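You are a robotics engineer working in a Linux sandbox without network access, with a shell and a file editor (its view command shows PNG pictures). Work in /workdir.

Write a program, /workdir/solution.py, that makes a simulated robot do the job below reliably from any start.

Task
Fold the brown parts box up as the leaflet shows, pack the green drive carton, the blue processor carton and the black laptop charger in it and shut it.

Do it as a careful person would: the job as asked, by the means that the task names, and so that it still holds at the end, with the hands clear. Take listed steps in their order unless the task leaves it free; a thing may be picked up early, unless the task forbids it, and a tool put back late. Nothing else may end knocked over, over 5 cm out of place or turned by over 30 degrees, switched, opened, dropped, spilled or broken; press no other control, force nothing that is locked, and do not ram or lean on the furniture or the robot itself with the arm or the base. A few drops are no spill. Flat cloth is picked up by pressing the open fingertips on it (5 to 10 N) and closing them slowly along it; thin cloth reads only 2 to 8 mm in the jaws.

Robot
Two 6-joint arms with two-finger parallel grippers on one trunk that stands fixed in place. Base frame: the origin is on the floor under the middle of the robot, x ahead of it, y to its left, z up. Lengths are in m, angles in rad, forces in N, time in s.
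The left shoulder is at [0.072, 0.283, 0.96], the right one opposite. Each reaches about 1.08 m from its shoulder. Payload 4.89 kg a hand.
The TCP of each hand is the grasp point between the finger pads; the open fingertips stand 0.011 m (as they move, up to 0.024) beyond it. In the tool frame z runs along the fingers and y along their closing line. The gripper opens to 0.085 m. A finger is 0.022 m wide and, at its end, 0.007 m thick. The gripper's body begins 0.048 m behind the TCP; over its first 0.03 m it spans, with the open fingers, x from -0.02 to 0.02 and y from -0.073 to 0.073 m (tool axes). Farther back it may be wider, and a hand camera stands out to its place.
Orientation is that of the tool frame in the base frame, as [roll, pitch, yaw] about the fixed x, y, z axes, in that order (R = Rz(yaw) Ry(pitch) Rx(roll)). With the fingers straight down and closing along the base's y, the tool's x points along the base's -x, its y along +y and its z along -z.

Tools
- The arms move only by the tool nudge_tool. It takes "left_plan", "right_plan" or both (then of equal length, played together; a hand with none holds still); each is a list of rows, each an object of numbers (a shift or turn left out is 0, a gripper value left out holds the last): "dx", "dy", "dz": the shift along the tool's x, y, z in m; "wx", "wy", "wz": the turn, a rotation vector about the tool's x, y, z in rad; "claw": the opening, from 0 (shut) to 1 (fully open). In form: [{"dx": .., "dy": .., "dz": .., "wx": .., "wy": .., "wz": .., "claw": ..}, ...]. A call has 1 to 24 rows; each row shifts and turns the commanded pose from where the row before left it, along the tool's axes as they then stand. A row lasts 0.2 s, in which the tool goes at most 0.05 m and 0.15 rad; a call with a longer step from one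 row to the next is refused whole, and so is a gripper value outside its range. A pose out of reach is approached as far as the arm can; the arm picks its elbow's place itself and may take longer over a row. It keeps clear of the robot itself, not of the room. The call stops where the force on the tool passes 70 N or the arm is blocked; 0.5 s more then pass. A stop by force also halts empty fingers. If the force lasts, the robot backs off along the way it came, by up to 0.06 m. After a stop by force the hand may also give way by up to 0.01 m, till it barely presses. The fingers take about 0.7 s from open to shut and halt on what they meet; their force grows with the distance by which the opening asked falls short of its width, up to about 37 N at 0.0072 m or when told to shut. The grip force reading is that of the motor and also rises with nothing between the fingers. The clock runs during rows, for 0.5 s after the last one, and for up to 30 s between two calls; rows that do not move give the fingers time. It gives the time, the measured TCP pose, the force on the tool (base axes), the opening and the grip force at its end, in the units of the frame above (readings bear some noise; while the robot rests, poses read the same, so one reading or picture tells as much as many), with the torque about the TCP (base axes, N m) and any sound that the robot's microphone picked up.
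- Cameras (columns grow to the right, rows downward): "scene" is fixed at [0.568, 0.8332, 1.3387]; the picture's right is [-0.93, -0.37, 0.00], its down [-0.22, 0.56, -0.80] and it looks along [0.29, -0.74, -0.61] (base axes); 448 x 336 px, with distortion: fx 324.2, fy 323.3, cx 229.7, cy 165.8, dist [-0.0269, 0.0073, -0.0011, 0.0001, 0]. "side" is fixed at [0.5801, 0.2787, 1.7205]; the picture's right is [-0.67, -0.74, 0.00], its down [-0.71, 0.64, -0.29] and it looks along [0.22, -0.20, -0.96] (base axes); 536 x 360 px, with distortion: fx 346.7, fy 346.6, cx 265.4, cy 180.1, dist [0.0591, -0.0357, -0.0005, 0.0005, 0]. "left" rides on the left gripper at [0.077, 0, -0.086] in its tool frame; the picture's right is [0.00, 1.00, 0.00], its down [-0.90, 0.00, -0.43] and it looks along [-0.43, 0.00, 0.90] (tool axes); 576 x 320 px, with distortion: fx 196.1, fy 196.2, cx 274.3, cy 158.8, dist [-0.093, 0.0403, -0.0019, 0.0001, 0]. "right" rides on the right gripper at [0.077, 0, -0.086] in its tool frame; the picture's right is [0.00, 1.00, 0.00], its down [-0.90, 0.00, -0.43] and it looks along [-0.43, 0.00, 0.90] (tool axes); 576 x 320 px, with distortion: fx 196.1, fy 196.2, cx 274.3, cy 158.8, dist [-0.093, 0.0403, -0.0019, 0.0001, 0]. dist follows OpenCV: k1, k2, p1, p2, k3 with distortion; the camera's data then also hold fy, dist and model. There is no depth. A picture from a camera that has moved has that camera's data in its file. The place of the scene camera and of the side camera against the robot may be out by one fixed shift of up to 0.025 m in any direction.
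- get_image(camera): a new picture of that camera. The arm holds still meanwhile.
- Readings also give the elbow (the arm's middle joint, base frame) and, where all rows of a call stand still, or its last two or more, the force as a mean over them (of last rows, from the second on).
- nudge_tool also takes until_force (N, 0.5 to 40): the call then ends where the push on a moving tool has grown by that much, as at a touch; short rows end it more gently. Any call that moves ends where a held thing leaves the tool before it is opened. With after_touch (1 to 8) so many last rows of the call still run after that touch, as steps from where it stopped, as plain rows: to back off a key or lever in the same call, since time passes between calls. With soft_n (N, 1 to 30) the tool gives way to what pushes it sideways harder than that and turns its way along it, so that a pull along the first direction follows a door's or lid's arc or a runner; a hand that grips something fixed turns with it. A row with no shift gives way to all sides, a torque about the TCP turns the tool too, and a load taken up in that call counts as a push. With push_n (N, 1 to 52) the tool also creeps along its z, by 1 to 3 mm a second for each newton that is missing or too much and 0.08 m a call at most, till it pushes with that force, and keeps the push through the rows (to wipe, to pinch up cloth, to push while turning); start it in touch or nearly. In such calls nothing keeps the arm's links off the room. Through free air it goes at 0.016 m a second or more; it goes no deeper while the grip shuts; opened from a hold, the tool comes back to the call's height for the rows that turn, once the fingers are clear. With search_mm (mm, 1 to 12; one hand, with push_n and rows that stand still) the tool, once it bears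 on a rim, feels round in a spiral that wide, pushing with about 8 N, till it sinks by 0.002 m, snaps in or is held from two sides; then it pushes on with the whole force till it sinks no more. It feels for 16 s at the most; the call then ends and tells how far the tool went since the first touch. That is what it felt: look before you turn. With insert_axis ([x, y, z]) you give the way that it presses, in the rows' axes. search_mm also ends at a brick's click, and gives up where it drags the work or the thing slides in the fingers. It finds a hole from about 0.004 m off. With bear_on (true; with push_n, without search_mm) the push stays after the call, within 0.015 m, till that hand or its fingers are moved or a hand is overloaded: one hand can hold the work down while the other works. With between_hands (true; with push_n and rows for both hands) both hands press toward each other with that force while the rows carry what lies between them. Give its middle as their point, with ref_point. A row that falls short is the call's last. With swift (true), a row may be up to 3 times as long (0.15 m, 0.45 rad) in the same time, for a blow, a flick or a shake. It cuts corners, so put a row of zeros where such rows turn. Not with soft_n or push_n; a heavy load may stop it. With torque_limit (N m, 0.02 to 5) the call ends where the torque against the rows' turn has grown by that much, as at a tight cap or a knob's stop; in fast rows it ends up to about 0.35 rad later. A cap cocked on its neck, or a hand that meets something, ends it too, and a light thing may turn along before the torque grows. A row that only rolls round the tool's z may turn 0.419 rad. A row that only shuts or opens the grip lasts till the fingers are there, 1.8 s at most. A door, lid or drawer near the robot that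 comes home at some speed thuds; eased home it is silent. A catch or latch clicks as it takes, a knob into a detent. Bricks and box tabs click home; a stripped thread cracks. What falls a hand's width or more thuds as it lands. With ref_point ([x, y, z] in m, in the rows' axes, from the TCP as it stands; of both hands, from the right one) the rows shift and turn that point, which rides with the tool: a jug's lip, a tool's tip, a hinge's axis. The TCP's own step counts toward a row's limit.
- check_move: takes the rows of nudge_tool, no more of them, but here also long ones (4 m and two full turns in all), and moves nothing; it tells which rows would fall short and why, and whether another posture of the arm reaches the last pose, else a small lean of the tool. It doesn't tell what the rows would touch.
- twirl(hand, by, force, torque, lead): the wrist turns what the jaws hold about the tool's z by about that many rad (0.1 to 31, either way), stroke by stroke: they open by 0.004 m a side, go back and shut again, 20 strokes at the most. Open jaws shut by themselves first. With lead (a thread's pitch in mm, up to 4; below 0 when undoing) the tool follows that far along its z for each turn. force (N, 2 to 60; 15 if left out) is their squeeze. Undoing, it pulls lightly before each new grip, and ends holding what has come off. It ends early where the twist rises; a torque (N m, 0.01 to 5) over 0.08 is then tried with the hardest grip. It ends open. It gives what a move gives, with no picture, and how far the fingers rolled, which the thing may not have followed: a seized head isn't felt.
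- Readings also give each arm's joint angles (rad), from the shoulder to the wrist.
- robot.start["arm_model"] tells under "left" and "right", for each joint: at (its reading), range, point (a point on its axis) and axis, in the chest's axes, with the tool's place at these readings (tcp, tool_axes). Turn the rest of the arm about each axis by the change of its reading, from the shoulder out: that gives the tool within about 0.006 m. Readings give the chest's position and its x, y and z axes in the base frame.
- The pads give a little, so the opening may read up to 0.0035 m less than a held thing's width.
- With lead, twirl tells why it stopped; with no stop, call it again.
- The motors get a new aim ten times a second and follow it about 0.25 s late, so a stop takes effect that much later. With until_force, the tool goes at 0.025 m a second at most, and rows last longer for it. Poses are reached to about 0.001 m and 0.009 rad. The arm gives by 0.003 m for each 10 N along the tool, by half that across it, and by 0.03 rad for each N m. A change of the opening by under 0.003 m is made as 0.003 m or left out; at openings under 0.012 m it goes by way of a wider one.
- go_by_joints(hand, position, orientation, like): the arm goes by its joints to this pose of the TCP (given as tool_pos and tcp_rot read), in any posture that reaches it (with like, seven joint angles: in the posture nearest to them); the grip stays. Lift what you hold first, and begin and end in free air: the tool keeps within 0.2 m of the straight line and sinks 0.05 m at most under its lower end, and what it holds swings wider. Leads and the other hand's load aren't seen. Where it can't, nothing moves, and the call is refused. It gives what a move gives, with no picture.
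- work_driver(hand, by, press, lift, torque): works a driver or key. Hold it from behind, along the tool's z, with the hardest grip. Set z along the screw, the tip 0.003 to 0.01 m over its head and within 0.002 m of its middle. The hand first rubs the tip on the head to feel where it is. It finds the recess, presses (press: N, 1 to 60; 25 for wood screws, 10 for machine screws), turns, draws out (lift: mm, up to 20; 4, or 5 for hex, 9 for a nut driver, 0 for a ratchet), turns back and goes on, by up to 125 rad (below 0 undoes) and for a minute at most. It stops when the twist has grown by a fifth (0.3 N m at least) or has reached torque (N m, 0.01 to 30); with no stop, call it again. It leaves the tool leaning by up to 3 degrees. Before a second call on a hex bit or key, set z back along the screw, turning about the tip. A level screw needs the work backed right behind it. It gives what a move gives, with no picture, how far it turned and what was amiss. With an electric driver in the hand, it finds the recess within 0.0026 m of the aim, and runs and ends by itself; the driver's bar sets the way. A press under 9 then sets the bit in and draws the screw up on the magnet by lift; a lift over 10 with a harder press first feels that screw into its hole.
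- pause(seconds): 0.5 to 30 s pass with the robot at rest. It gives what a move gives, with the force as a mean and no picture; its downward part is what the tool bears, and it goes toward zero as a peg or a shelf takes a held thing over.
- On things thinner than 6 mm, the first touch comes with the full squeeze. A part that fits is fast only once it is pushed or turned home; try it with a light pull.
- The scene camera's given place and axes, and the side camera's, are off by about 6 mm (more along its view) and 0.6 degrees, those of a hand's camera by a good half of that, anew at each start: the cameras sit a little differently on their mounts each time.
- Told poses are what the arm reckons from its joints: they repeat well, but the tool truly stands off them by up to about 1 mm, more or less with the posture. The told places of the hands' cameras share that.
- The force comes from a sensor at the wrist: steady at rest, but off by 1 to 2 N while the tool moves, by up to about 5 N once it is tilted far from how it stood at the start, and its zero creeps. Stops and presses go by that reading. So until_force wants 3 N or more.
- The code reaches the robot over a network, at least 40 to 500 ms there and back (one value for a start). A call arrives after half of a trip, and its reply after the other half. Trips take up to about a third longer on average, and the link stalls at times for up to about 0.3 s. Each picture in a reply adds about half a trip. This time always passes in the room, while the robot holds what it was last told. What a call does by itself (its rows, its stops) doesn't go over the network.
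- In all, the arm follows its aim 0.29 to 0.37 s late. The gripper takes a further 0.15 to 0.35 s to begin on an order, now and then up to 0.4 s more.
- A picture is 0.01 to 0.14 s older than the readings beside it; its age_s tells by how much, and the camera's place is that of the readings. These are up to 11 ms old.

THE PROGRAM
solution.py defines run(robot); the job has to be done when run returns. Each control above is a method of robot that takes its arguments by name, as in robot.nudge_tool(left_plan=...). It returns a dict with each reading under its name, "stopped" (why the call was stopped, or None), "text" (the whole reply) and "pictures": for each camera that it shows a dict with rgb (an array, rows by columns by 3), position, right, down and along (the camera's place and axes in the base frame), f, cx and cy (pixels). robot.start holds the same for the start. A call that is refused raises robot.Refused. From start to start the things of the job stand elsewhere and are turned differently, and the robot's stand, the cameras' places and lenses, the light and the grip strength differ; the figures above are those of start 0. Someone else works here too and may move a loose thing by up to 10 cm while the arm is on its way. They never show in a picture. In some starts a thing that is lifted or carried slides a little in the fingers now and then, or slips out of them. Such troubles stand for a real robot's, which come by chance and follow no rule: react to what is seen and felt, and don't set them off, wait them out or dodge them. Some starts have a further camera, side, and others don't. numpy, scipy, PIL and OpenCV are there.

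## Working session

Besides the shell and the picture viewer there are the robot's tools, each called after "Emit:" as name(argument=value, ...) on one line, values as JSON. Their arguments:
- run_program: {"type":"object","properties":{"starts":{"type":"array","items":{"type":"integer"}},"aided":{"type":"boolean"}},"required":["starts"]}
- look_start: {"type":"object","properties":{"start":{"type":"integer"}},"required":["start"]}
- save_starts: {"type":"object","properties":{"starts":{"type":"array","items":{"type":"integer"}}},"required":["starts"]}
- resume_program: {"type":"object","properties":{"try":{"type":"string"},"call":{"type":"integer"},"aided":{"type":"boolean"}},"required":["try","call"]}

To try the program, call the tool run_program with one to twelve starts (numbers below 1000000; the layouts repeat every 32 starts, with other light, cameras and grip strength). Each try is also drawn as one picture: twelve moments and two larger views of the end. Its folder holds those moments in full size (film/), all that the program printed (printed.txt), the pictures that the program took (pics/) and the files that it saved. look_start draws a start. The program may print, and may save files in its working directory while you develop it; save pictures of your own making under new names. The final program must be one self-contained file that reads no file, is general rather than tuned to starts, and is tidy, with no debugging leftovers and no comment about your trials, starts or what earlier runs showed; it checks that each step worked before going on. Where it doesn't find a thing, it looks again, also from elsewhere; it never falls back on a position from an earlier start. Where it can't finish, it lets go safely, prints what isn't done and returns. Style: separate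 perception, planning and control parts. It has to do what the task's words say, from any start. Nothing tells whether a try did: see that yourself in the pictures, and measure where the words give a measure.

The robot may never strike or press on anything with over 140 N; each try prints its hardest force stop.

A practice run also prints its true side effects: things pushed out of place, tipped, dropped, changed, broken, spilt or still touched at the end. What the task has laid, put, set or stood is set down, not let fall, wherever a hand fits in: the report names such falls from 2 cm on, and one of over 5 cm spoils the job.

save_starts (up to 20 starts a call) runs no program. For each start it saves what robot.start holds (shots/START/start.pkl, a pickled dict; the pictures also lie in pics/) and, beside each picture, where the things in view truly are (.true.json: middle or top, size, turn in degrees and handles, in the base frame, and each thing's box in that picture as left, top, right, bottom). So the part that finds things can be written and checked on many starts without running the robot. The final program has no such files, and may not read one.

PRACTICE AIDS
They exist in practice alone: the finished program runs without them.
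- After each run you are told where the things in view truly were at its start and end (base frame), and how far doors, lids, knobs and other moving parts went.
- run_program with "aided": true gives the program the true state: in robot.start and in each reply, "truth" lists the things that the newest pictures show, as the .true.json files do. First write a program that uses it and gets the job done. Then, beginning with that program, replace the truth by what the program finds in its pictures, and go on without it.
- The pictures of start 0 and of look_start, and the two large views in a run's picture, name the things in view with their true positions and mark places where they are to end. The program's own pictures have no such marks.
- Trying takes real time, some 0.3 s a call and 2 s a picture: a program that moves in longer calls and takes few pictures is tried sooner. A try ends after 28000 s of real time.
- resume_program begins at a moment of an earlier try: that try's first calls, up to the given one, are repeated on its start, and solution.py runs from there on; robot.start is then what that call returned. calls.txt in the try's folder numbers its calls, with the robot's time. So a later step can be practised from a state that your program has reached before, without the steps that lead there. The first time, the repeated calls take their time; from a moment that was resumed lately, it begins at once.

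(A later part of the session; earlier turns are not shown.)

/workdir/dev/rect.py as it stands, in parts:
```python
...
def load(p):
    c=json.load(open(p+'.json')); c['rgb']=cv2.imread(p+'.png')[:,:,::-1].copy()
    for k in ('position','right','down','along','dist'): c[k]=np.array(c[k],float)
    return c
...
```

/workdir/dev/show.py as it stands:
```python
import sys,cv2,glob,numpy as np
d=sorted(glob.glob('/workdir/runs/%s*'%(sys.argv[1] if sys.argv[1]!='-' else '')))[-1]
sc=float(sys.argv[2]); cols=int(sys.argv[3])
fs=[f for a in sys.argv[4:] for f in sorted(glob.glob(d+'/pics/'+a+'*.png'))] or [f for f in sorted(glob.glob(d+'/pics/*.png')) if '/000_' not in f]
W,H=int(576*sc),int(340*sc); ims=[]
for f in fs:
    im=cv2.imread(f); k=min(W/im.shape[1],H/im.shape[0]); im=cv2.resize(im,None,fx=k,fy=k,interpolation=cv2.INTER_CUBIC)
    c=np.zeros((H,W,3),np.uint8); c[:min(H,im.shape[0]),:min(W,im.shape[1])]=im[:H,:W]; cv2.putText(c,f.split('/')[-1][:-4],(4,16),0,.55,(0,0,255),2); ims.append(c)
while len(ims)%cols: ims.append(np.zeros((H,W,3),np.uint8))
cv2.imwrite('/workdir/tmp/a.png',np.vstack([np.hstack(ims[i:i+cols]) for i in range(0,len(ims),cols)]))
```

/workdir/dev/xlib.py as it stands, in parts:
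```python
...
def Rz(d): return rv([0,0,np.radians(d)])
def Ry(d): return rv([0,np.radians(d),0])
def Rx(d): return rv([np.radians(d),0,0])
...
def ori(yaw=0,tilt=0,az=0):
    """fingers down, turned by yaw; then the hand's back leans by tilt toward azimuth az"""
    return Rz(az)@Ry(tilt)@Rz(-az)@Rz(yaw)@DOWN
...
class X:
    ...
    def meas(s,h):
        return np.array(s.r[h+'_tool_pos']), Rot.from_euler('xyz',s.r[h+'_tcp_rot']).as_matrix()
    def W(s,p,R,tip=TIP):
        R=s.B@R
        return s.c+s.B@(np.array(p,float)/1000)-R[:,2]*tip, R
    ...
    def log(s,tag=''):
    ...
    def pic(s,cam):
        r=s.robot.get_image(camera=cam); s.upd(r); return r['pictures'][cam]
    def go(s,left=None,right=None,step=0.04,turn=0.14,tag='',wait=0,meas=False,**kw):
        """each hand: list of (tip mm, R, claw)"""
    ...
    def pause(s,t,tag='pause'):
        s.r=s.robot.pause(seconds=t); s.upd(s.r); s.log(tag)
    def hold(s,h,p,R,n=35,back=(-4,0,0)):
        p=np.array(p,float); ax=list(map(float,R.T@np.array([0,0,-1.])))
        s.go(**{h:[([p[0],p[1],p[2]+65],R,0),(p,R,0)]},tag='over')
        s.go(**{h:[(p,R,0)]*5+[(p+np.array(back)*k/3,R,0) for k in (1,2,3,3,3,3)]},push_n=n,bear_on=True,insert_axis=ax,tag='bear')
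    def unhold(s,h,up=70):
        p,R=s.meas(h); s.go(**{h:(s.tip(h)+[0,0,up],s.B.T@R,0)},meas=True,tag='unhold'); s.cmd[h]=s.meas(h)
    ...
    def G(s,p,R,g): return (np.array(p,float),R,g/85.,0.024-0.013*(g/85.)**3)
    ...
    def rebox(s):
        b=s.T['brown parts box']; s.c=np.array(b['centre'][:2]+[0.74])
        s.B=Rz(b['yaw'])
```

```bash
cd /workdir; cat > dev/e.py <<'E'
def d2(a): a=np.radians(a); return np.array([0,-np.cos(a),np.sin(a)])
def run(robot):
    x=X(robot,61); x.c=np.array([0.688,0.159,0.74]); x.B=Rz(1); x.pic('scene'); x.log()
    RL=ori(0,30,90); RR=ori(0,25,-90)
    x.unhold('left',30)
    x.go(right=[([0,-200,90],ori(90),0),([0,-45,90],RR,0),([0,-45,10],RR,0)])
    x.go(left=([0,45,-2],RL,0),right=([0,-45,-2],RR,0),step=0.004,tag='press')
    x.c=np.array([0.57+0.065-0.008,0.159,0.74]); x.B=Rz(0)
    x.go(left=([0,45,-2],RL,0),right=([0,-45,-2],RR,0),step=0.006,tag='drag')
    x.go(left=([0,45,30],RL,0),right=([0,-45,120],RR,0),tag='up')
    x.pic('scene'); x.rebox(); print(x.c)
    x.hold('left',[-10,35,7],RL)
    H=Ry(-90)@ori(90)
    def P(fw,wt,iw,g,xx=-74,s=32):
        p=np.array([xx,-76.5,1.5])+51*d2(fw)+7*d2(fw+wt)+s*d2(fw+wt+iw)
        return (p,Rx(-(fw+wt+iw))@H,g/85.,0.023)
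    x.go(right=[([-60,-166,120],ori(90),0.3),([-120,-166,60],H,0.3),P(0,0,0,25,-120)],tag='horiz'); x.cmd['right']=x.meas('right')
    x.pic('right')
    x.go(right=[P(0,0,0,25,-120),P(0,0,0,25)],step=0.01,tag='in')
    x.go(right=[P(0,0,0,5)],wait=4,tag='close')
    x.pic('scene')
    for a0,a1 in ((0,30),(30,60),(60,90)):
        x.go(right=[P(a,4,4,5) for a in np.linspace(a0,a1,6)[1:]],tag='raise')
    x.go(right=[P(91,a,4,5) for a in np.linspace(4,42,6)[1:]],tag='roll')
    x.pic('scene'); x.pause(8)
    x.go(right=[P(91-40*a,42-20*a,4,5) for a in np.linspace(0,1,6)[1:]],tag='ease')
    x.go(right=[P(51,22,4,20)]*4+[P(51,22,4,20,-130)],tag='out',step=0.015)
    x.pic('scene')
E
cat dev/xlib.py dev/e.py > solution.py
```

```text
(no output)
```

Emit:
resume_program(try="013_start9", call=61, aided=true)

```text
start 9: the program ran to its end; ended at 224 s after 24 calls; force stops 0; side effects: parts box is still touched; picture: runs/015_start9/film.png
truly, at the start (base frame, m): brown parts box middle [0.754, 0.135, 0.741], turned 5.0 degrees; green drive carton middle [0.766, -0.129, 0.749], turned -117.0 degrees; brown parts box inside top [0.754, 0.137, 0.743], turned 5.0 degrees; blue processor carton middle [0.646, -0.146, 0.75], turned -104.0 degrees; black laptop charger middle [0.919, -0.127, 0.753], turned 103.0 degrees; brown parts box lid middle [0.739, 0.334, 0.741], turned to 0.0 degrees (shut 90.0, open 0.0); brown parts box lid flap middle [0.731, 0.426, 0.741], turned to 0.0 degrees (shut 90.0, open 0.0); brown parts box left lid wing middle [0.632, 0.329, 0.741], turned to 0.0 degrees (shut 90.0, open 0.0); large fan rotor middle [0.91, -0.38, 0.961], turned to 0.0 degrees (shut 0.0, open 360.0); large case fan middle [0.91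, -0.38, 0.96], turned -90.0 degrees; brown parts box back wall middle [0.746, 0.237, 0.741], turned to -0.0 degrees (shut 90.0, open 0.0); brown parts box right lid wing middle [0.844, 0.346, 0.741], turned to 0.0 degrees (shut 90.0, open 0.0); brown parts box left back ear middle [0.63, 0.228, 0.741], turned to 0.0 degrees (shut 90.0, open 0.0); dirty fan middle [0.66, 0.56, 0.752], turned -90.0 degrees; brown parts box right back ear middle [0.863, 0.246, 0.741], turned to 0.0 degrees (shut 90.0, open 0.0); small fan rotor middle [0.91, -0.52, 0.961], turned to 0.0 degrees (shut 0.0, open 360.0)
truly, at the end (base frame, m): brown parts box middle [0.63, 0.159, 0.741], turned 0.0 degrees; green drive carton middle [0.841, -0.165, 0.749], turned -111.0 degrees; brown parts box inside top [0.63, 0.161, 0.743], turned 0.0 degrees; blue processor carton middle [0.646, -0.146, 0.75], turned -104.0 degrees; black laptop charger middle [0.919, -0.127, 0.753], turned 103.0 degrees; brown parts box back wall middle [0.631, 0.262, 0.741], turned to 0.0 degrees (shut 90.0, open 0.0); brown parts box left back ear middle [0.562, 0.228, 0.772], turned to 99.6 degrees (shut 90.0, open 0.0); brown parts box right back ear middle [0.7, 0.227, 0.772], turned to 100.8 degrees (shut 90.0, open 0.0); brown parts box left side middle [0.533, 0.16, 0.767], turned to 78.2 degrees (shut 90.0, open 0.0); brown parts box left front ear middle [0.561, 0.083, 0.772], turned to 83.2 degrees (shut 90.0, open 0.0); brown parts box right side middle [0.727, 0.159, 0.767], turned to 78.6 degrees (shut 90.0, open 0.0); brown parts box right front ear middle [0.698, 0.087, 0.772], turned to 92.0 degrees (shut 90.0, open 0.0); brown parts box front wall middle [0.63, 0.062, 0.756], turned to 34.9 degrees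 (shut 90.0, open 0.0); brown parts box lid middle [0.632, 0.359, 0.742], turned to -0.0 degrees (shut 90.0, open 0.0); brown parts box wall top middle [0.629, 0.038, 0.773], turned to 0.5 degrees (shut 90.0, open 0.0); brown parts box inner wall middle [0.629, 0.015, 0.789], turned to 0.7 degrees (shut 90.0, open 0.0)
truly, parts that move: brown parts box lid turns from 90 (shut) to 0 (open) degrees: 0 at the start, 0 to 0 on the way, -0 at the end; brown parts box lid flap turns from 90 (shut) to 0 (open) degrees: 0 at the start, 0 to 0 on the way, 0 at the end; brown parts box left lid wing turns from 90 (shut) to 0 (open) degrees: 0 at the start, 0 to 0 on the way, 0 at the end; large fan rotor turns from 0 (shut) to 360 (open) degrees: 0 at the start, 0 to 0 on the way, 0 at the end; brown parts box back wall turns from 90 (shut) to 0 (open) degrees: -0 at the start, -0 to -0 on the way, 0 at the end; brown parts box right lid wing turns from 90 (shut) to 0 (open) degrees: 0 at the start, 0 to 0 on the way, 0 at the end; brown parts box left back ear turns from 90 (shut) to 0 (open) degrees: 0 at the start, 0 to 99.7 on the way, 99.6 at the end; brown parts box right back ear turns from 90 (shut) to 0 (open) degrees: 0 at the start, 0 to 100.9 on the way, 100.8 at the end
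[0.6 0.2 0.7]
```

```bash
cd /workdir; dev/last | cut -c1-230; python3 dev/show.py - 1.0 3
```

```text
runs/015_start9
#62 L[-0.3 40.2 3.1][0.5 -0.5 34.3] R[3.9 -200.4 4.2][-0.8 0.8 0.2] Ls=79 Rs=79 Lfe=83 Rfe=92 Lbe=100 Rbe=101 fw=0 wt=-0 iw=-0 bw=0 lid=-0 box0 0 1 1 0 
unhold#63 L[-4.6 39.5 16.6][0.0 0.4 -1.2] 
#64 R[0.1 -45.4 10.1][0.1 1.7 0.3] 
press#65 L[-1.0 43.2 3.6][-5.8 -3.6 12.6] R[0.3 -45.3 3.7][-2.3 0.7 10.9] 
drag#66 L[3.3 46.1 3.9][4.5 3.1 10.9] R[3.6 -45.9 3.7][4.3 -2.1 11.0] box5 1 1 0 0 
up#67 L[-0.2 44.5 29.8][-0.2 0.4 -1.2] R[0.3 -45.3 119.6][-0.9 1.2 0.8] box3 0 2 0 0 
over#69 L[-10.3 34.6 7.2][-0.3 0.3 -1.1] R[-2.5 -45.2 119.5][-0.7 1.3 0.5] box0 0 2 0 0 
bear#70 L[-10.1 34.8 3.2][1.0 0.3 34.7] 
horiz#72 R[-118.1 -166.3 1.2][0.5 3.5 1.8]g26.0 
in#74 R[-73.2 -166.3 1.6][-0.1 3.3 1.3]g26.0 
close#75 R[-73.7 -166.5 1.1][0.3 3.0 1.4]g6.0 
raise#77 R[-73.5 -151.5 50.1][0.1 2.2 -1.0]g6.5 fw=27 wt=6 iw=5 
raise#78 R[-73.2 -116.9 81.7][1.5 0.7 1.1]g6.5 fw=57 
raise#79 R[-73.7 -85.7 90.2][1.5 1.7 1.7]g6.5 Lfe=87 fw=79 right hand out of reach, approached as far as the arm can: row 4 (row 4: joint 6 at its end (1 is at
roll#80 R[-73.9 -83.4 89.6][0.6 1.4 0.8]g6.5 fw=80 right hand out of reach, approached as far as the arm can: row 1 (row 1: joint 6 at its end (1 is at
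pause#82 wt=5 iw=4 
ease#83 R[-76.8 -130.3 37.1][0.8 3.7 1.4]g6.0 Lfe=83 fw=33 wt=0 iw=1 
out#84 R[-132.8 -130.0 39.9][0.1 3.5 1.4]g19.9 fw=35 
[0.6 0.2 0.7]
```

```bash
cd /workdir; python3 - <<'E'
import pickle,numpy as np
np.set_printoptions(precision=3,suppress=True,linewidth=200)
s=pickle.load(open('shots/9/start.pkl','rb'))
for h in ('left','right'):
    m=s['arm_model'][h]
    print(h, type(m), list(m.keys()) if isinstance(m,dict) else len(m))
    print(m)
E
grep -n "out of reach" runs/015_start9/*.txt | cut -c1-300 | head -3; ls runs/015_start9/pics
```

```text
left <class 'dict'> ['at', 'range', 'point', 'axis', 'slides', 'tcp', 'tool_axes']
{'at': [-0.11973, 0.38432, 0.00017, 1.46712, 1.8511, 1.56923, -0.11956], 'range': [[-2.96706, 2.96706], [-1.65806, 1.95477], [0.0, 0.0], [0.03491, 2.86234], [-1.15192, 4.76475], [-2.96706, 2.96706], [-3.05433, 3.05433]], 'point': [[0.06, 0.42, 0.0], [0.0765, 0.283, 0.0], [0.0765, 0.283, 0.0], [0.2191, 0.4321, 0.394], [0.593, 0.4771, 0.2854], [0.6082, 0.351, 0.2854], [0.7075, 0.3628, 0.1854]], 'axis': [[0.0, 0.0, -1.0], [-0.1194, 0.9928, 0.0], [0.0, 0.0, 0.0], [-0.1194, 0.9928, 0.0], [0.1194, -0.9928, 0.0], [0.9928, 0.1194, -0.0003], [0.0001, 0.0015, 1.0]], 'slides': [False, False, False, False, False, False, False], 'tcp': [0.7075, 0.3625, 0.0433], 'tool_axes': [[-1.0, -0.0001, 0.0001], [-0.0001, 1.0, -0.0015], [-0.0001, -0.0015, -1.0]]}
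right <class 'dict'> ['at', 'range', 'point', 'axis', 'slides', 'tcp', 'tool_axes']
{'at': [-0.08273, 0.20438, 0.0, 1.65597, 1.8607, 1.57097, -0.08255], 'range': [[-2.96706, 2.96706], [-1.65806, 1.95477], [0.0, 0.0], [0.03491, 2.86234], [-1.15192, 4.76475], [-2.96706, 2.96706], [-3.05433, 3.05433]], 'point': [[0.06, -0.42, 0.0], [0.0714, -0.2825, 0.0], [0.0714, -0.2825, 0.0], [0.1465, -0.4201, 0.4162], [0.5209, -0.4512, 0.3043], [0.5314, -0.3246, 0.3043], [0.6311, -0.3329, 0.2043]], 'axis': [[0.0, 0.0, 1.0], [0.0826, 0.9966, 0.0], [0.0, 0.0, 0.0], [0.0826, 0.9966, 0.0], [-0.0826, -0.9966, 0.0], [-0.9966, 0.0826, -0.0004], [0.0004, -0.0003, -1.0]], 'slides': [False, False, False, False, False, False, False], 'tcp': [0.6312, -0.3329, 0.0623], 'tool_axes': [[-1.0, 0.0001, -0.0004], [0.0001, 1.0, -0.0003], [0.0004, -0.0003, -1.0]]}
runs/015_start9/log.txt:14:raise#79 R[-73.7 -85.7 90.2][1.5 1.7 1.7]g6.5 Lfe=87 fw=79 right hand out of reach, approached as far as the arm can: row 4 (row 4: joint 6 at its end (1 is at
runs/015_start9/log.txt:15:roll#80 R[-73.9 -83.4 89.6][0.6 1.4 0.8]g6.5 fw=80 right hand out of reach, approached as far as the arm can: row 1 (row 1: joint 6 at its end (1 is at
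086_scene.json
086_scene.png
093_scene.json
093_scene.png
099_right.json
099_right.png
102_scene.json
102_scene.png
107_scene.json
107_scene.png
112_scene.json
112_scene.png
```

View /workdir/tmp/a.png

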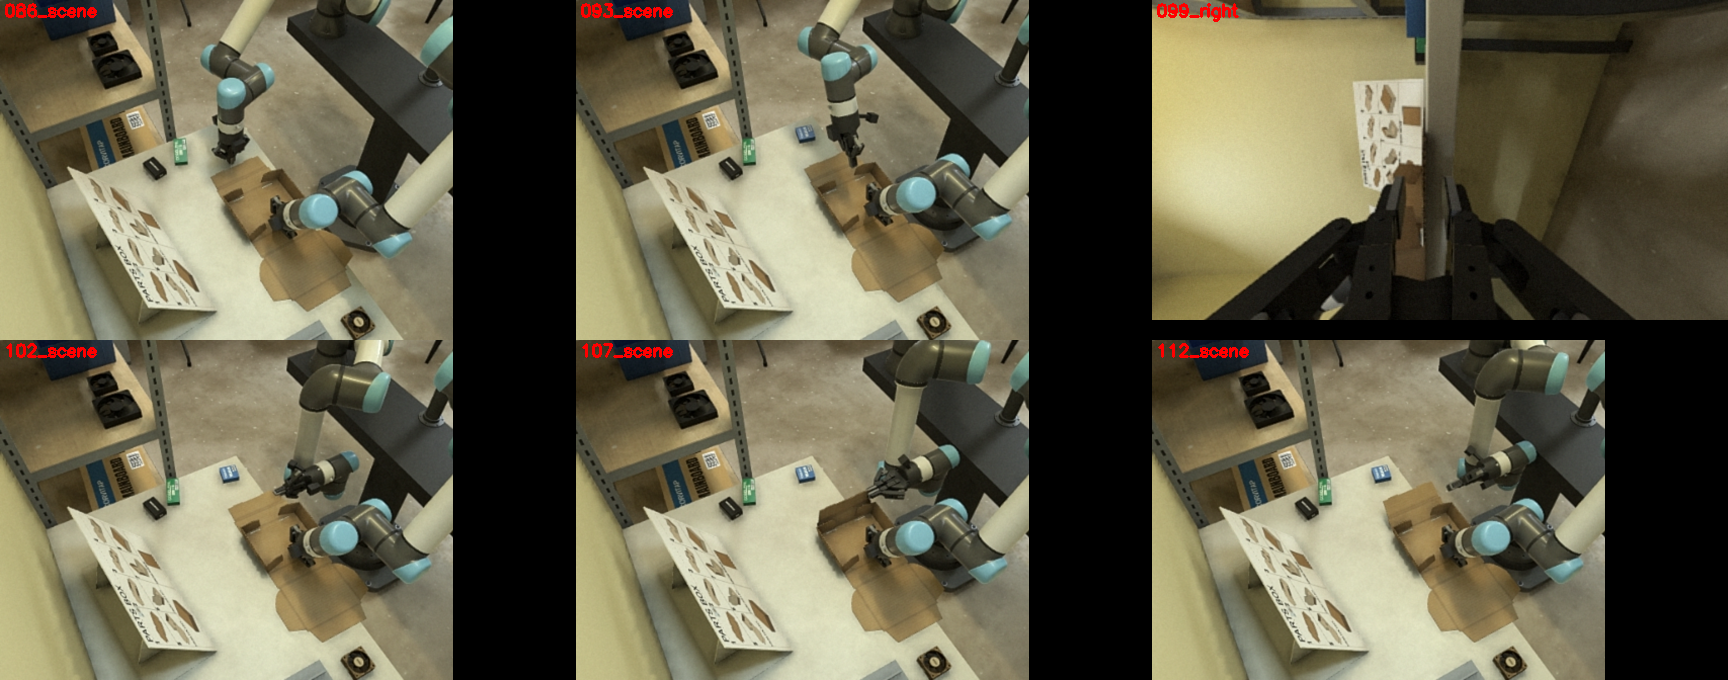

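```bash
cd /workdir; tail -2 runs/015_start9/calls.txt; cat > dev/e.py <<'E'
def d2(a): a=np.radians(a); return np.array([0,-np.cos(a),np.sin(a)])
def run(robot):
    x=X(robot,85); x.c=np.array([0.630,0.159,0.74]); x.B=Rz(0); x.log()
    H=Ry(-90)@ori(90); V=ori(0); g=50
    x.go(right=[([-140,-190,130],H,g/85),([-60,-235,130],V,g/85)],tag='turn'); x.cmd['right']=x.meas('right')
    def E(p,g=50): return x.G(np.array(p)-[0,g/2+7,0],V,g)
    hinge=np.array([0,-76.5,1.5])
    arc=lambda a: hinge+107*d2(a)+[0,-2,-12]
    x.go(right=[E(arc(35)+[0,-15,50]),E(arc(35)+[0,-15,0])],step=0.02,tag='down')
    x.go(right=[E(arc(a)) for a in np.linspace(35,65,6)],step=0.01,tag='push')
    x.go(right=[E(arc(a)) for a in np.linspace(65,95,6)],step=0.01,tag='push')
    top=np.array([0,-76.5,52.5])
    for a0,a1 in ((110,135),(135,160),(160,180)):
        x.go(right=[E(top+43*d2(a)+1.5*d2(a-90)) for a in np.linspace(a0,a1,5)],step=0.01,tag='roll')
    x.pic('right')
    for z in (42,32,22):
        x.go(right=E([0,-37,z]),step=0.005,tag='down')
    x.pic('right')
    for g,y in ((36,-66),(26,-68),(18,-71),(12,-72.5),(8,-73)):
        x.go(right=x.G([0,y,20],V,g),wait=4,tag='close')
    x.pic('right')
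    x.go(right=[x.G([0,-73,20],V,30)]*5,tag='open')
    x.go(right=[x.G([0,-73,120],V,30)],step=0.015,tag='up')
    x.pic('right'); x.pic('scene'); x.log()
E
cat dev/xlib.py dev/e.py > solution.py
```

```text
84 223.4 s nudge_tool
85 223.5 s get_image
```

Emit:
resume_program(try="015_start9", call=85, aided=true)

```text
start 9: the program ran to its end; ended at 262 s after 22 calls; force stops 0; side effects: parts box is still touched; picture: runs/016_start9/film.png
truly, at the start (base frame, m): brown parts box middle [0.754, 0.135, 0.741], turned 5.0 degrees; green drive carton middle [0.766, -0.129, 0.749], turned -117.0 degrees; brown parts box inside top [0.754, 0.137, 0.743], turned 5.0 degrees; blue processor carton middle [0.646, -0.146, 0.75], turned -104.0 degrees; black laptop charger middle [0.919, -0.127, 0.753], turned 103.0 degrees; brown parts box lid middle [0.739, 0.334, 0.741], turned to 0.0 degrees (shut 90.0, open 0.0); brown parts box lid flap middle [0.731, 0.426, 0.741], turned to 0.0 degrees (shut 90.0, open 0.0); brown parts box left lid wing middle [0.632, 0.329, 0.741], turned to 0.0 degrees (shut 90.0, open 0.0); large fan rotor middle [0.91, -0.38, 0.961], turned to 0.0 degrees (shut 0.0, open 360.0); large case fan middle [0.91, -0.38, 0.96], turned -90.0 degrees; brown parts box back wall middle [0.746, 0.237, 0.741], turned to -0.0 degrees (shut 90.0, open 0.0); brown parts box right lid wing middle [0.844, 0.346, 0.741], turned to 0.0 degrees (shut 90.0, open 0.0); brown parts box left back ear middle [0.63, 0.228, 0.741], turned to 0.0 degrees (shut 90.0, open 0.0); dirty fan middle [0.66, 0.56, 0.752], turned -90.0 degrees; brown parts box right back ear middle [0.863, 0.246, 0.741], turned to 0.0 degrees (shut 90.0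, open 0.0); small fan rotor middle [0.91, -0.52, 0.961], turned to 0.0 degrees (shut 0.0, open 360.0)
truly, at the end (base frame, m): brown parts box middle [0.63, 0.159, 0.741], turned 0.0 degrees; green drive carton middle [0.841, -0.165, 0.749], turned -111.0 degrees; brown parts box inside top [0.63, 0.161, 0.743], turned 0.0 degrees; blue processor carton middle [0.646, -0.146, 0.75], turned -104.0 degrees; black laptop charger middle [0.919, -0.127, 0.753], turned 103.0 degrees; brown parts box left back ear middle [0.563, 0.228, 0.771], turned to 99.6 degrees (shut 90.0, open 0.0); brown parts box back wall middle [0.631, 0.261, 0.741], turned to 0.0 degrees (shut 90.0, open 0.0); brown parts box right back ear middle [0.698, 0.227, 0.771], turned to 100.7 degrees (shut 90.0, open 0.0); brown parts box inner wall middle [0.63, 0.074, 0.8], turned to 68.5 degrees (shut 90.0, open 0.0); brown parts box left side middle [0.535, 0.16, 0.767], turned to 81.7 degrees (shut 90.0, open 0.0); brown parts box wall top middle [0.629, 0.052, 0.786], turned to 32.2 degrees (shut 90.0, open 0.0); brown parts box right side middle [0.726, 0.159, 0.767], turned to 80.7 degrees (shut 90.0, open 0.0); brown parts box front wall middle [0.629, 0.067, 0.762], turned to 53.2 degrees (shut 90.0, open 0.0); brown parts box right front ear middle [0.696, 0.085, 0.771], turned to 88.0 degrees (shut 90.0, open 0.0); brown parts box left front ear middle [0.563, 0.083, 0.771], turned to 83.2 degrees (shut 90.0, open 0.0); brown parts box lid middle [0.631, 0.358, 0.742], turned to -0.0 degrees (shut 90.0, open 0.0)
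truly, parts that move: brown parts box lid turns from 90 (shut) to 0 (open) degrees: 0 at the start, 0 to 0 on the way, -0 at the end; brown parts box lid flap turns from 90 (shut) to 0 (open) degrees: 0 at the start, 0 to 0 on the way, 0 at the end; brown parts box left lid wing turns from 90 (shut) to 0 (open) degrees: 0 at the start, 0 to 0 on the way, 0 at the end; large fan rotor turns from 0 (shut) to 360 (open) degrees: 0 at the start, 0 to 0 on the way, 0 at the end; brown parts box back wall turns from 90 (shut) to 0 (open) degrees: -0 at the start, -0 to -0 on the way, 0 at the end; brown parts box right lid wing turns from 90 (shut) to 0 (open) degrees: 0 at the start, 0 to 0 on the way, 0 at the end; brown parts box left back ear turns from 90 (shut) to 0 (open) degrees: 0 at the start, 0 to 99.7 on the way, 99.6 at the end; brown parts box right back ear turns from 90 (shut) to 0 (open) degrees: 0 at the start, 0 to 100.9 on the way, 100.7 at the end
```

```bash
cd /workdir; dev/last | cut -c1-230; python3 dev/show.py - 1.0 3
```

```text
runs/016_start9
#85 L[-10.1 34.8 3.2][0.7 0.4 35.2] R[-133.0 -130.1 39.9][0.1 3.6 1.5]g19.9 Ls=78 Rs=79 Lfe=83 Rfe=92 Lbe=100 Rbe=101 fw=35 wt=0 iw=1 bw=0 lid=-0 box0 0 1 0 0 
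turn#86 R[-59.3 -234.3 130.4][-1.0 0.9 -0.1]g49.9 
down#87 R[-0.3 -213.3 47.7][-0.8 1.2 0.5]g49.9 
push#88 R[-0.2 -156.3 82.9][-0.9 -0.4 -0.1]g49.6 fw=66 wt=2 iw=2 
push#89 R[0.2 -101.7 92.9][-0.7 -1.6 -0.8]g49.6 Lfe=93 Rfe=93 fw=91 wt=7 iw=6 
roll#90 R[0.6 -79.1 82.6][-1.2 -1.3 3.9]g49.9 Lfe=110 Rfe=113 fw=94 wt=22 iw=13 
roll#91 R[0.7 -68.0 67.8][-1.3 0.2 4.6]g50.4 wt=48 
roll#92 R[0.7 -63.2 57.6][-2.7 2.6 12.2]g51.6/3N Ls=81 Rs=81 Lfe=114 Rfe=114 wt=56 iw=21 
down#94 R[0.9 -64.9 49.2][-3.8 6.2 17.8]g53.2/6N Ls=85 Rs=85 Lfe=112 fw=92 iw=38 
down#95 R[0.8 -67.3 32.3][-1.6 3.6 5.3]g53.2 Ls=90 Rs=90 Lfe=89 Rfe=90 fw=82 wt=62 iw=67 
down#96 R[0.4 -67.9 22.0][-0.3 2.7 4.3]g52.8 Rs=89 Rfe=89 fw=86 wt=60 iw=86 
close#98 R[0.3 -65.5 20.2][0.5 2.0 2.7]g36.7 
close#99 R[0.1 -67.0 19.0][-0.7 4.3 -0.1]g26.8 fw=88 wt=58 iw=98 
close#100 R[0.0 -69.8 18.7][-0.7 5.1 -1.1]g18.4 Ls=87 Rs=87 fw=89 iw=107 
close#101 R[0.1 -71.4 18.3][0.0 3.6 0.0]g12.7 iw=115 
close#102 R[0.0 -73.1 19.0][-1.3 2.8 -1.2]g9.6/6N Lfe=90 fw=90 wt=59 iw=120 
open#104 R[0.8 -73.4 21.4][0.9 2.7 1.1]g30.7 fw=89 wt=51 iw=109 
up#105 R[0.1 -74.1 118.9][-0.4 0.4 -0.6]g30.0 Ls=82 Rs=81 Lfe=83 Rfe=88 fw=53 wt=32 iw=68 
#107  
```

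View /workdir/tmp/a.png

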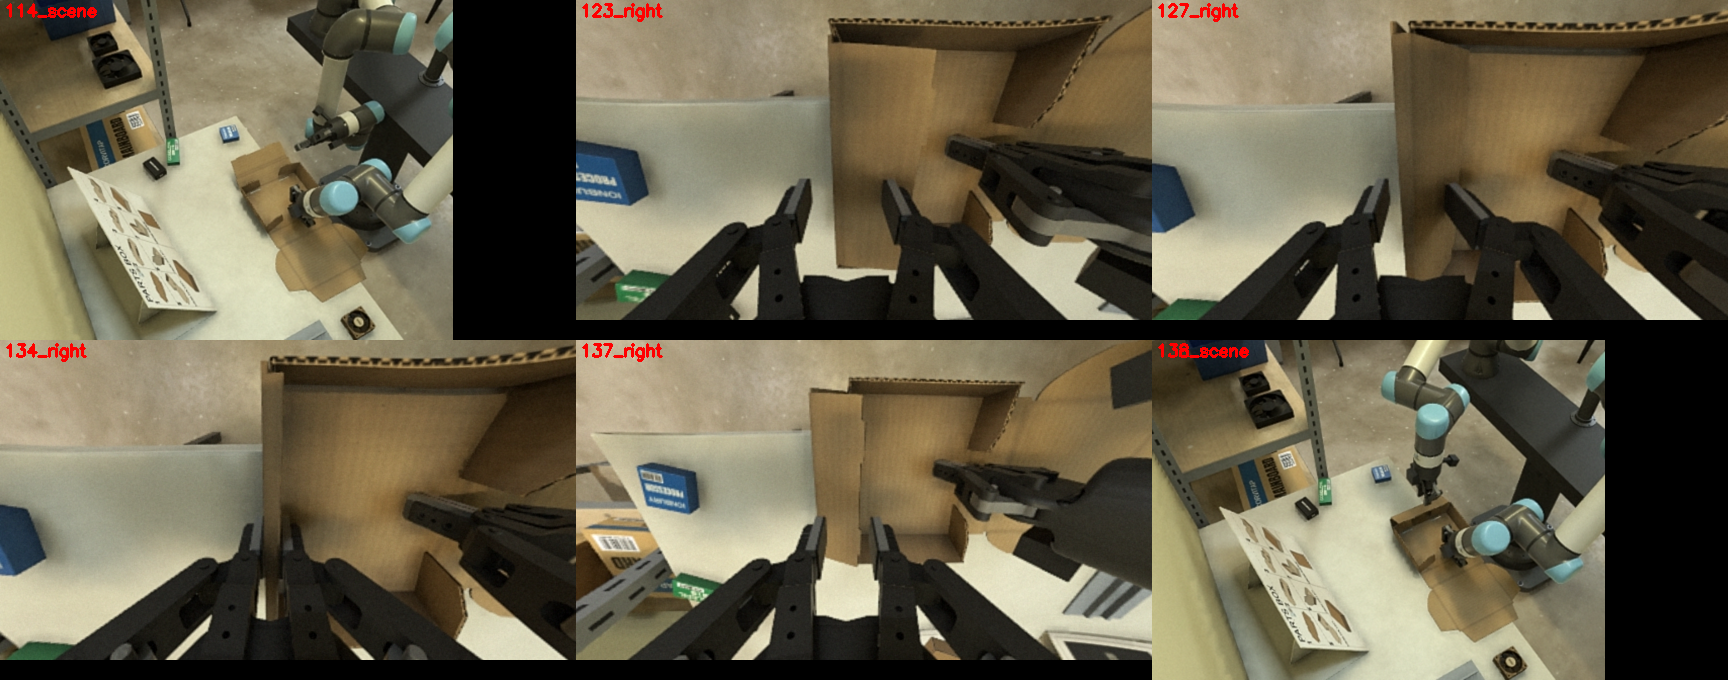

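```bash
cd /workdir; cat > dev/e.py <<'E'
def run(robot):
    x=X(robot,102); x.c=np.array([0.630,0.159,0.74]); x.B=Rz(0); x.log()
    V=ori(0)
    x.cmd['right']=x.W(*[x.G([0,-73,20],V,8)[i] for i in (0,1,3)])
    x.go(right=x.G([0,-73,20],V,4),wait=4,tag='close')
    for z in (17,14,11,8):
        x.go(right=x.G([0,-73,z],V,4),step=0.002,tag='down')
    x.go(right=[x.G([0,-73,12],V,30)]*5,tag='open')
    x.go(right=[x.G([0,-73,120],V,30)],step=0.015,tag='up')
    x.pic('right'); x.log()
E
cat dev/xlib.py dev/e.py > solution.py
```

```text
(no output)
```

Emit:
resume_program(try="016_start9", call=102, aided=true)

```text
start 9: the program ran to its end; ended at 269 s after 8 calls; force stops 0; side effects: parts box is still touched; picture: runs/017_start9/film.png
truly, at the start (base frame, m): brown parts box middle [0.754, 0.135, 0.741], turned 5.0 degrees; green drive carton middle [0.766, -0.129, 0.749], turned -117.0 degrees; brown parts box inside top [0.754, 0.137, 0.743], turned 5.0 degrees; blue processor carton middle [0.646, -0.146, 0.75], turned -104.0 degrees; black laptop charger middle [0.919, -0.127, 0.753], turned 103.0 degrees; brown parts box lid middle [0.739, 0.334, 0.741], turned to 0.0 degrees (shut 90.0, open 0.0); brown parts box lid flap middle [0.731, 0.426, 0.741], turned to 0.0 degrees (shut 90.0, open 0.0); brown parts box left lid wing middle [0.632, 0.329, 0.741], turned to 0.0 degrees (shut 90.0, open 0.0); large fan rotor middle [0.91, -0.38, 0.961], turned to 0.0 degrees (shut 0.0, open 360.0); large case fan middle [0.91, -0.38, 0.96], turned -90.0 degrees; brown parts box back wall middle [0.746, 0.237, 0.741], turned to -0.0 degrees (shut 90.0, open 0.0); brown parts box right lid wing middle [0.844, 0.346, 0.741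], turned to 0.0 degrees (shut 90.0, open 0.0); brown parts box left back ear middle [0.63, 0.228, 0.741], turned to 0.0 degrees (shut 90.0, open 0.0); dirty fan middle [0.66, 0.56, 0.752], turned -90.0 degrees; brown parts box right back ear middle [0.863, 0.246, 0.741], turned to 0.0 degrees (shut 90.0, open 0.0); small fan rotor middle [0.91, -0.52, 0.961], turned to 0.0 degrees (shut 0.0, open 360.0)
truly, at the end (base frame, m): brown parts box middle [0.63, 0.159, 0.741], turned 0.0 degrees; green drive carton middle [0.841, -0.165, 0.749], turned -111.0 degrees; brown parts box inside top [0.63, 0.161, 0.743], turned 0.0 degrees; blue processor carton middle [0.646, -0.146, 0.75], turned -104.0 degrees; black laptop charger middle [0.919, -0.127, 0.753], turned 103.0 degrees; brown parts box left back ear middle [0.563, 0.228, 0.771], turned to 99.6 degrees (shut 90.0, open 0.0); brown parts box back wall middle [0.631, 0.261, 0.741], turned to 0.0 degrees (shut 90.0, open 0.0); brown parts box right back ear middle [0.698, 0.227, 0.771], turned to 100.7 degrees (shut 90.0, open 0.0); brown parts box inner wall middle [0.63, 0.075, 0.799], turned to 70.9 degrees (shut 90.0, open 0.0); brown parts box left side middle [0.535, 0.16, 0.767], turned to 81.7 degrees (shut 90.0, open 0.0); brown parts box wall top middle [0.629, 0.052, 0.786], turned to 33.1 degrees (shut 90.0, open 0.0); brown parts box right side middle [0.726, 0.159, 0.767], turned to 80.7 degrees (shut 90.0, open 0.0); brown parts box front wall middle [0.63, 0.067, 0.762], turned to 53.2 degrees (shut 90.0, open 0.0); brown parts box right front ear middle [0.696, 0.085, 0.771], turned to 87.8 degrees (shut 90.0, open 0.0); brown parts box left front ear middle [0.563, 0.083, 0.771], turned to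 83.2 degrees (shut 90.0, open 0.0); brown parts box lid middle [0.631, 0.358, 0.742], turned to -0.0 degrees (shut 90.0, open 0.0)
truly, parts that move: brown parts box lid turns from 90 (shut) to 0 (open) degrees: 0 at the start, 0 to 0 on the way, -0 at the end; brown parts box lid flap turns from 90 (shut) to 0 (open) degrees: 0 at the start, 0 to 0 on the way, 0 at the end; brown parts box left lid wing turns from 90 (shut) to 0 (open) degrees: 0 at the start, 0 to 0 on the way, 0 at the end; large fan rotor turns from 0 (shut) to 360 (open) degrees: 0 at the start, 0 to 0 on the way, 0 at the end; brown parts box back wall turns from 90 (shut) to 0 (open) degrees: -0 at the start, -0 to -0 on the way, 0 at the end; brown parts box right lid wing turns from 90 (shut) to 0 (open) degrees: 0 at the start, 0 to 0 on the way, 0 at the end; brown parts box left back ear turns from 90 (shut) to 0 (open) degrees: 0 at the start, 0 to 99.6 on the way, 99.6 at the end; brown parts box right back ear turns from 90 (shut) to 0 (open) degrees: 0 at the start, 0 to 100.8 on the way, 100.7 at the end
```

```bash
cd /workdir; dev/last | cut -c1-230
```

```text
runs/017_start9
#102 L[-10.2 34.6 3.1][0.3 -0.5 35.4] R[0.1 -73.1 18.9][-1.3 2.8 -1.2]g9.6/5N Ls=88 Rs=88 Lfe=90 Rfe=90 Lbe=100 Rbe=101 fw=90 wt=59 iw=120 bw=0 lid=-0 box0 0 1 0 0 
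close#103  
down#104 R[0.2 -73.1 19.4][0.9 1.5 2.6]g9.2/14N 
down#105 R[0.3 -73.1 19.4][-1.0 0.2 8.9]g9.2/14N 
down#106 R[0.3 -73.1 19.4][-2.9 -1.2 14.8]g9.2/15N wt=60 
down#107 R[0.3 -73.1 18.3][-4.1 -2.2 18.5]g9.2/15N 
open#108 R[0.0 -72.8 12.7][0.0 2.6 0.3]g30.7 fw=89 wt=52 iw=111 
up#109 R[-0.2 -73.4 119.2][-0.7 0.3 -0.2]g30.4 Ls=82 Rs=81 Lfe=83 Rfe=88 fw=53 wt=33 iw=71 
#110  
```

```bash
cd /workdir; cat > dev/e.py <<'E'
def d2(a): a=np.radians(a); return np.array([0,-np.cos(a),np.sin(a)])
def run(robot):
    x=X(robot,88); x.c=np.array([0.630,0.159,0.74]); x.B=Rz(0); x.log()
    V=ori(0); g=50
    def E(p,g=50): return x.G(np.array(p)-[0,g/2+9,0],V,g)
    hinge=np.array([0,-76.5,1.5])
    arc=lambda a: hinge+107*d2(a)+[0,0,-12]
    x.go(right=[E(arc(a)) for a in np.linspace(68,90,6)],step=0.01,tag='push')
    top=np.array([0,-80.5,52.5])
    for a0,a1 in ((105,135),(135,160),(160,180)):
        x.go(right=[E(top+42*d2(a)+1.5*d2(a-90)) for a in np.linspace(a0,a1,5)],step=0.01,tag='roll')
    for y,z in ((-38,46),(-39,38),(-41,30),(-43,22)):
        x.go(right=E([0,y,z]),step=0.005,tag='down')
    for g,y in ((36,-69),(26,-70),(18,-71),(12,-72.5),(6,-73)):
        x.go(right=x.G([0,y,20],V,g),wait=4,tag='close')
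    x.go(right=[x.G([0,-73,20],V,30)]*5,tag='open')
    x.go(right=[x.G([0,-73,120],V,30)],step=0.015,tag='up')
    x.pic('right'); x.log()
E
cat dev/xlib.py dev/e.py > solution.py
```

```text
(no output)
```

Emit:
resume_program(try="016_start9", call=88, aided=true)

```text
start 9: the program ran to its end; ended at 270 s after 16 calls; force stops 0; side effects: parts box is still touched; parts box inner is still touched; picture: runs/018_start9/film.png
truly, at the start (base frame, m): brown parts box middle [0.754, 0.135, 0.741], turned 5.0 degrees; green drive carton middle [0.766, -0.129, 0.749], turned -117.0 degrees; brown parts box inside top [0.754, 0.137, 0.743], turned 5.0 degrees; blue processor carton middle [0.646, -0.146, 0.75], turned -104.0 degrees; black laptop charger middle [0.919, -0.127, 0.753], turned 103.0 degrees; brown parts box lid middle [0.739, 0.334, 0.741], turned to 0.0 degrees (shut 90.0, open 0.0); brown parts box lid flap middle [0.731, 0.426, 0.741], turned to 0.0 degrees (shut 90.0, open 0.0); brown parts box left lid wing middle [0.632, 0.329, 0.741], turned to 0.0 degrees (shut 90.0, open 0.0); large fan rotor middle [0.91, -0.38, 0.961], turned to 0.0 degrees (shut 0.0, open 360.0); large case fan middle [0.91, -0.38, 0.96], turned -90.0 degrees; brown parts box back wall middle [0.746, 0.237, 0.741], turned to -0.0 degrees (shut 90.0, open 0.0); brown parts box right lid wing middle [0.844, 0.346, 0.741], turned to 0.0 degrees (shut 90.0, open 0.0); brown parts box left back ear middle [0.63, 0.228, 0.741], turned to 0.0 degrees (shut 90.0, open 0.0); dirty fan middle [0.66, 0.56, 0.752], turned -90.0 degrees; brown parts box right back ear middle [0.863, 0.246, 0.741], turned to 0.0 degrees (shut 90.0, open 0.0);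 small fan rotor middle [0.91, -0.52, 0.961], turned to 0.0 degrees (shut 0.0, open 360.0)
truly, at the end (base frame, m): brown parts box middle [0.63, 0.159, 0.741], turned 0.0 degrees; green drive carton middle [0.841, -0.165, 0.749], turned -111.0 degrees; brown parts box inside top [0.63, 0.161, 0.743], turned 0.0 degrees; blue processor carton middle [0.646, -0.146, 0.75], turned -104.0 degrees; black laptop charger middle [0.919, -0.127, 0.753], turned 103.0 degrees; brown parts box inner wall middle [0.63, 0.098, 0.812], turned to 2.7 degrees (shut 90.0, open 0.0); brown parts box wall top middle [0.629, 0.076, 0.794], turned to 59.1 degrees (shut 90.0, open 0.0); brown parts box left back ear middle [0.563, 0.228, 0.771], turned to 99.6 degrees (shut 90.0, open 0.0); brown parts box back wall middle [0.631, 0.262, 0.742], turned to 0.0 degrees (shut 90.0, open 0.0); brown parts box front wall middle [0.629, 0.078, 0.767], turned to 79.7 degrees (shut 90.0, open 0.0); brown parts box right back ear middle [0.698, 0.227, 0.771], turned to 100.7 degrees (shut 90.0, open 0.0); brown parts box right front ear middle [0.696, 0.087, 0.771], turned to 92.2 degrees (shut 90.0, open 0.0); brown parts box left front ear middle [0.563, 0.085, 0.771], turned to 87.6 degrees (shut 90.0, open 0.0); brown parts box left side middle [0.535, 0.16, 0.767], turned to 81.9 degrees (shut 90.0, open 0.0); brown parts box right side middle [0.726, 0.159, 0.767], turned to 80.7 degrees (shut 90.0, open 0.0); brown parts box lid middle [0.631, 0.359, 0.742], turned to -0.0 degrees (shut 90.0, open 0.0)
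truly, parts that move: brown parts box lid turns from 90 (shut) to 0 (open) degrees: 0 at the start, 0 to 0 on the way, -0 at the end; brown parts box lid flap turns from 90 (shut) to 0 (open) degrees: 0 at the start, 0 to 0 on the way, 0 at the end; brown parts box left lid wing turns from 90 (shut) to 0 (open) degrees: 0 at the start, 0 to 0 on the way, 0 at the end; large fan rotor turns from 0 (shut) to 360 (open) degrees: 0 at the start, 0 to 0 on the way, 0 at the end; brown parts box back wall turns from 90 (shut) to 0 (open) degrees: -0 at the start, -0 to -0 on the way, 0 at the end; brown parts box right lid wing turns from 90 (shut) to 0 (open) degrees: 0 at the start, 0 to 0 on the way, 0 at the end; brown parts box left back ear turns from 90 (shut) to 0 (open) degrees: 0 at the start, 0 to 99.6 on the way, 99.6 at the end; brown parts box right back ear turns from 90 (shut) to 0 (open) degrees: 0 at the start, 0 to 100.8 on the way, 100.7 at the end
```

```bash
cd /workdir; dev/last | cut -c1-230
```

```text
runs/018_start9
#88 L[-10.1 34.8 3.2][0.7 0.1 35.0] R[-0.1 -156.2 83.0][-0.9 -0.4 -0.1]g49.6 Ls=78 Rs=79 Lfe=83 Rfe=92 Lbe=100 Rbe=101 fw=66 wt=2 iw=2 bw=0 lid=-0 box0 0 1 0 0 
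push#89 R[-0.1 -110.2 94.3][0.1 -0.5 -0.5]g49.6 Lfe=89 fw=89 wt=4 iw=4 
roll#90 R[0.6 -85.6 82.2][-1.1 -1.2 4.0]g49.9 Lfe=110 Rfe=112 fw=94 wt=16 iw=13 
roll#91 R[0.0 -74.6 68.0][-0.2 -0.6 5.3]g51.2 Lfe=112 Rfe=114 wt=37 
roll#92 R[0.5 -71.4 54.7][-1.4 1.9 7.3]g53.2 Lfe=109 Rfe=108 wt=51 iw=12 
down#93 R[0.6 -70.5 46.8][-0.4 1.2 6.8]g54.8 Ls=80 Rs=80 Lfe=105 Rfe=105 fw=90 wt=60 
down#94 R[0.8 -71.6 37.6][-0.7 1.1 5.3]g56.4 Lfe=97 Rfe=97 fw=86 iw=10 
down#95 R[0.7 -73.7 30.1][-0.8 2.0 6.4]g57.1 Ls=82 Lfe=94 Rfe=96 fw=81 wt=70 
down#96 R[0.7 -74.5 23.4][0.3 3.0 8.0]g58.3/3N Ls=84 Rs=83 Lfe=93 fw=78 wt=76 iw=13 
close#97 R[0.8 -67.3 22.1][0.6 1.6 6.7]g50.8/5N Ls=84 Rs=84 Lfe=97 Rfe=100 fw=81 wt=78 iw=11 
close#98 R[0.9 -68.7 22.2][0.5 2.2 4.7]g50.8/5N Lfe=95 Rfe=98 fw=80 wt=80 
close#99  
close#100 R[0.6 -70.6 22.0][-0.7 2.5 4.9]g50.4/6N Lfe=93 Rfe=96 fw=77 wt=82 
close#101 Ls=86 Rs=85 Lfe=91 Rfe=95 fw=76 wt=83 
open#102 R[0.7 -72.5 22.2][-1.3 1.0 6.8]g49.9/6N wt=85 iw=10 
up#103 R[0.3 -72.7 69.2][0.1 0.1 0.0]g31.9 Ls=82 Rs=81 Lfe=87 Rfe=92 fw=78 wt=59 iw=3 stopped in row 4 (right hand): the held thing left the tool; the commanded pose is now the measured 
#104  stopped in row 4 (right hand): the held thing left the tool; the commanded pose is now the measured 
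```

```bash
cd /workdir; cat > dev/e.py <<'E'
def d2(a): a=np.radians(a); return np.array([0,-np.cos(a),np.sin(a)])
def run(robot):
    x=X(robot,85); x.c=np.array([0.630,0.159,0.74]); x.B=Rz(0); x.log()
    H=Ry(-90)@ori(90); V=ori(0)
    x.go(right=[([-140,-190,130],H,0),([-60,-215,130],V,0)],tag='turn'); x.cmd['right']=x.meas('right')
    def E(p): return x.G(np.array(p)-[0,8,0],V,0)
    hinge=np.array([0,-76.5,1.5])
    arc=lambda a,dz=12: hinge+107*d2(a)+[0,-2,-dz]
    x.go(right=[E(arc(35)+[0,-15,50]),E(arc(35)+[0,-15,0])],step=0.02,tag='down')
    x.go(right=[E(arc(a)) for a in np.linspace(35,88,10)],step=0.01,tag='push')
    top=np.array([0,-78,52.5])
    x.go(right=[E(top+r*d2(100)+1.5*d2(10)) for r in (40,30)],step=0.005,tag='slide')
    for a0,a1 in ((105,135),(135,160),(160,180)):
        x.go(right=[E(top+30*d2(a)+1.5*d2(a-90)) for a in np.linspace(a0,a1,5)],step=0.01,tag='roll')
    T=ori(0,8,90)
    x.go(right=x.G([0,-58,50],T,0),step=0.002,tag='press')
    x.pic('right')
    x.go(right=[x.G([0,-58-g*0.4,50+g*0.07],T,g) for g in range(6,37,3)],wait=2,tag='open')
    x.pic('right')
    for y,z,t in ((-72,44,6),(-72,36,3),(-72,28,0),(-72,20,0)):
        x.go(right=x.G([0,y,z],ori(0,t,90),36),step=0.004,tag='down')
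    for g,y in ((26,-72),(18,-72),(12,-72.5),(6,-73)):
        x.go(right=x.G([0,y,20],V,g),wait=4,tag='close')
    x.go(right=[x.G([0,-73,20],V,30)]*5,tag='open')
    x.go(right=[x.G([0,-73,120],V,30)],step=0.015,tag='up')
    x.pic('right'); x.log()
E
cat dev/xlib.py dev/e.py > solution.py
```

```text
(no output)
```

Emit:
resume_program(try="015_start9", call=85, aided=true)

```text
start 9: the program ran to its end; ended at 289 s after 22 calls; force stops 0; side effects: parts box is still touched; parts box inner is still touched; picture: runs/019_start9/film.png
truly, at the start (base frame, m): brown parts box middle [0.754, 0.135, 0.741], turned 5.0 degrees; green drive carton middle [0.766, -0.129, 0.749], turned -117.0 degrees; brown parts box inside top [0.754, 0.137, 0.743], turned 5.0 degrees; blue processor carton middle [0.646, -0.146, 0.75], turned -104.0 degrees; black laptop charger middle [0.919, -0.127, 0.753], turned 103.0 degrees; brown parts box lid middle [0.739, 0.334, 0.741], turned to 0.0 degrees (shut 90.0, open 0.0); brown parts box lid flap middle [0.731, 0.426, 0.741], turned to 0.0 degrees (shut 90.0, open 0.0); brown parts box left lid wing middle [0.632, 0.329, 0.741], turned to 0.0 degrees (shut 90.0, open 0.0); large fan rotor middle [0.91, -0.38, 0.961], turned to 0.0 degrees (shut 0.0, open 360.0); large case fan middle [0.91, -0.38, 0.96], turned -90.0 degrees; brown parts box back wall middle [0.746, 0.237, 0.741], turned to -0.0 degrees (shut 90.0, open 0.0); brown parts box right lid wing middle [0.844, 0.346, 0.741], turned to 0.0 degrees (shut 90.0, open 0.0); brown parts box left back ear middle [0.63, 0.228, 0.741], turned to 0.0 degrees (shut 90.0, open 0.0); dirty fan middle [0.66, 0.56, 0.752], turned -90.0 degrees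; brown parts box right back ear middle [0.863, 0.246, 0.741], turned to 0.0 degrees (shut 90.0, open 0.0); small fan rotor middle [0.91, -0.52, 0.961], turned to 0.0 degrees (shut 0.0, open 360.0)
truly, at the end (base frame, m): brown parts box middle [0.63, 0.159, 0.741], turned 0.0 degrees; green drive carton middle [0.841, -0.165, 0.749], turned -111.0 degrees; brown parts box inside top [0.63, 0.161, 0.743], turned 0.0 degrees; blue processor carton middle [0.646, -0.146, 0.75], turned -104.0 degrees; black laptop charger middle [0.919, -0.127, 0.753], turned 103.0 degrees; brown parts box inner wall middle [0.63, 0.104, 0.809], turned to 2.8 degrees (shut 90.0, open 0.0); brown parts box wall top middle [0.629, 0.08, 0.794], turned to 62.2 degrees (shut 90.0, open 0.0); brown parts box front wall middle [0.629, 0.08, 0.767], turned to 82.9 degrees (shut 90.0, open 0.0); brown parts box left back ear middle [0.563, 0.228, 0.771], turned to 99.6 degrees (shut 90.0, open 0.0); brown parts box back wall middle [0.631, 0.262, 0.741], turned to 0.0 degrees (shut 90.0, open 0.0); brown parts box right back ear middle [0.698, 0.227, 0.771], turned to 100.7 degrees (shut 90.0, open 0.0); brown parts box right front ear middle [0.696, 0.087, 0.771], turned to 92.2 degrees (shut 90.0, open 0.0); brown parts box left front ear middle [0.563, 0.086, 0.771], turned to 89.2 degrees (shut 90.0, open 0.0); brown parts box left side middle [0.535, 0.16, 0.767], turned to 82.0 degrees (shut 90.0, open 0.0); brown parts box right side middle [0.726, 0.159, 0.767], turned to 80.7 degrees (shut 90.0, open 0.0); brown parts box lid middle [0.631, 0.359, 0.742], turned to -0.0 degrees (shut 90.0, open 0.0)
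truly, parts that move: brown parts box lid turns from 90 (shut) to 0 (open) degrees: 0 at the start, 0 to 0 on the way, -0 at the end; brown parts box lid flap turns from 90 (shut) to 0 (open) degrees: 0 at the start, 0 to 0 on the way, 0 at the end; brown parts box left lid wing turns from 90 (shut) to 0 (open) degrees: 0 at the start, 0 to 0 on the way, 0 at the end; large fan rotor turns from 0 (shut) to 360 (open) degrees: 0 at the start, 0 to 0 on the way, 0 at the end; brown parts box back wall turns from 90 (shut) to 0 (open) degrees: -0 at the start, -0 to -0 on the way, 0 at the end; brown parts box right lid wing turns from 90 (shut) to 0 (open) degrees: 0 at the start, 0 to 0 on the way, 0 at the end; brown parts box left back ear turns from 90 (shut) to 0 (open) degrees: 0 at the start, 0 to 99.6 on the way, 99.6 at the end; brown parts box right back ear turns from 90 (shut) to 0 (open) degrees: 0 at the start, 0 to 100.8 on the way, 100.7 at the end
```

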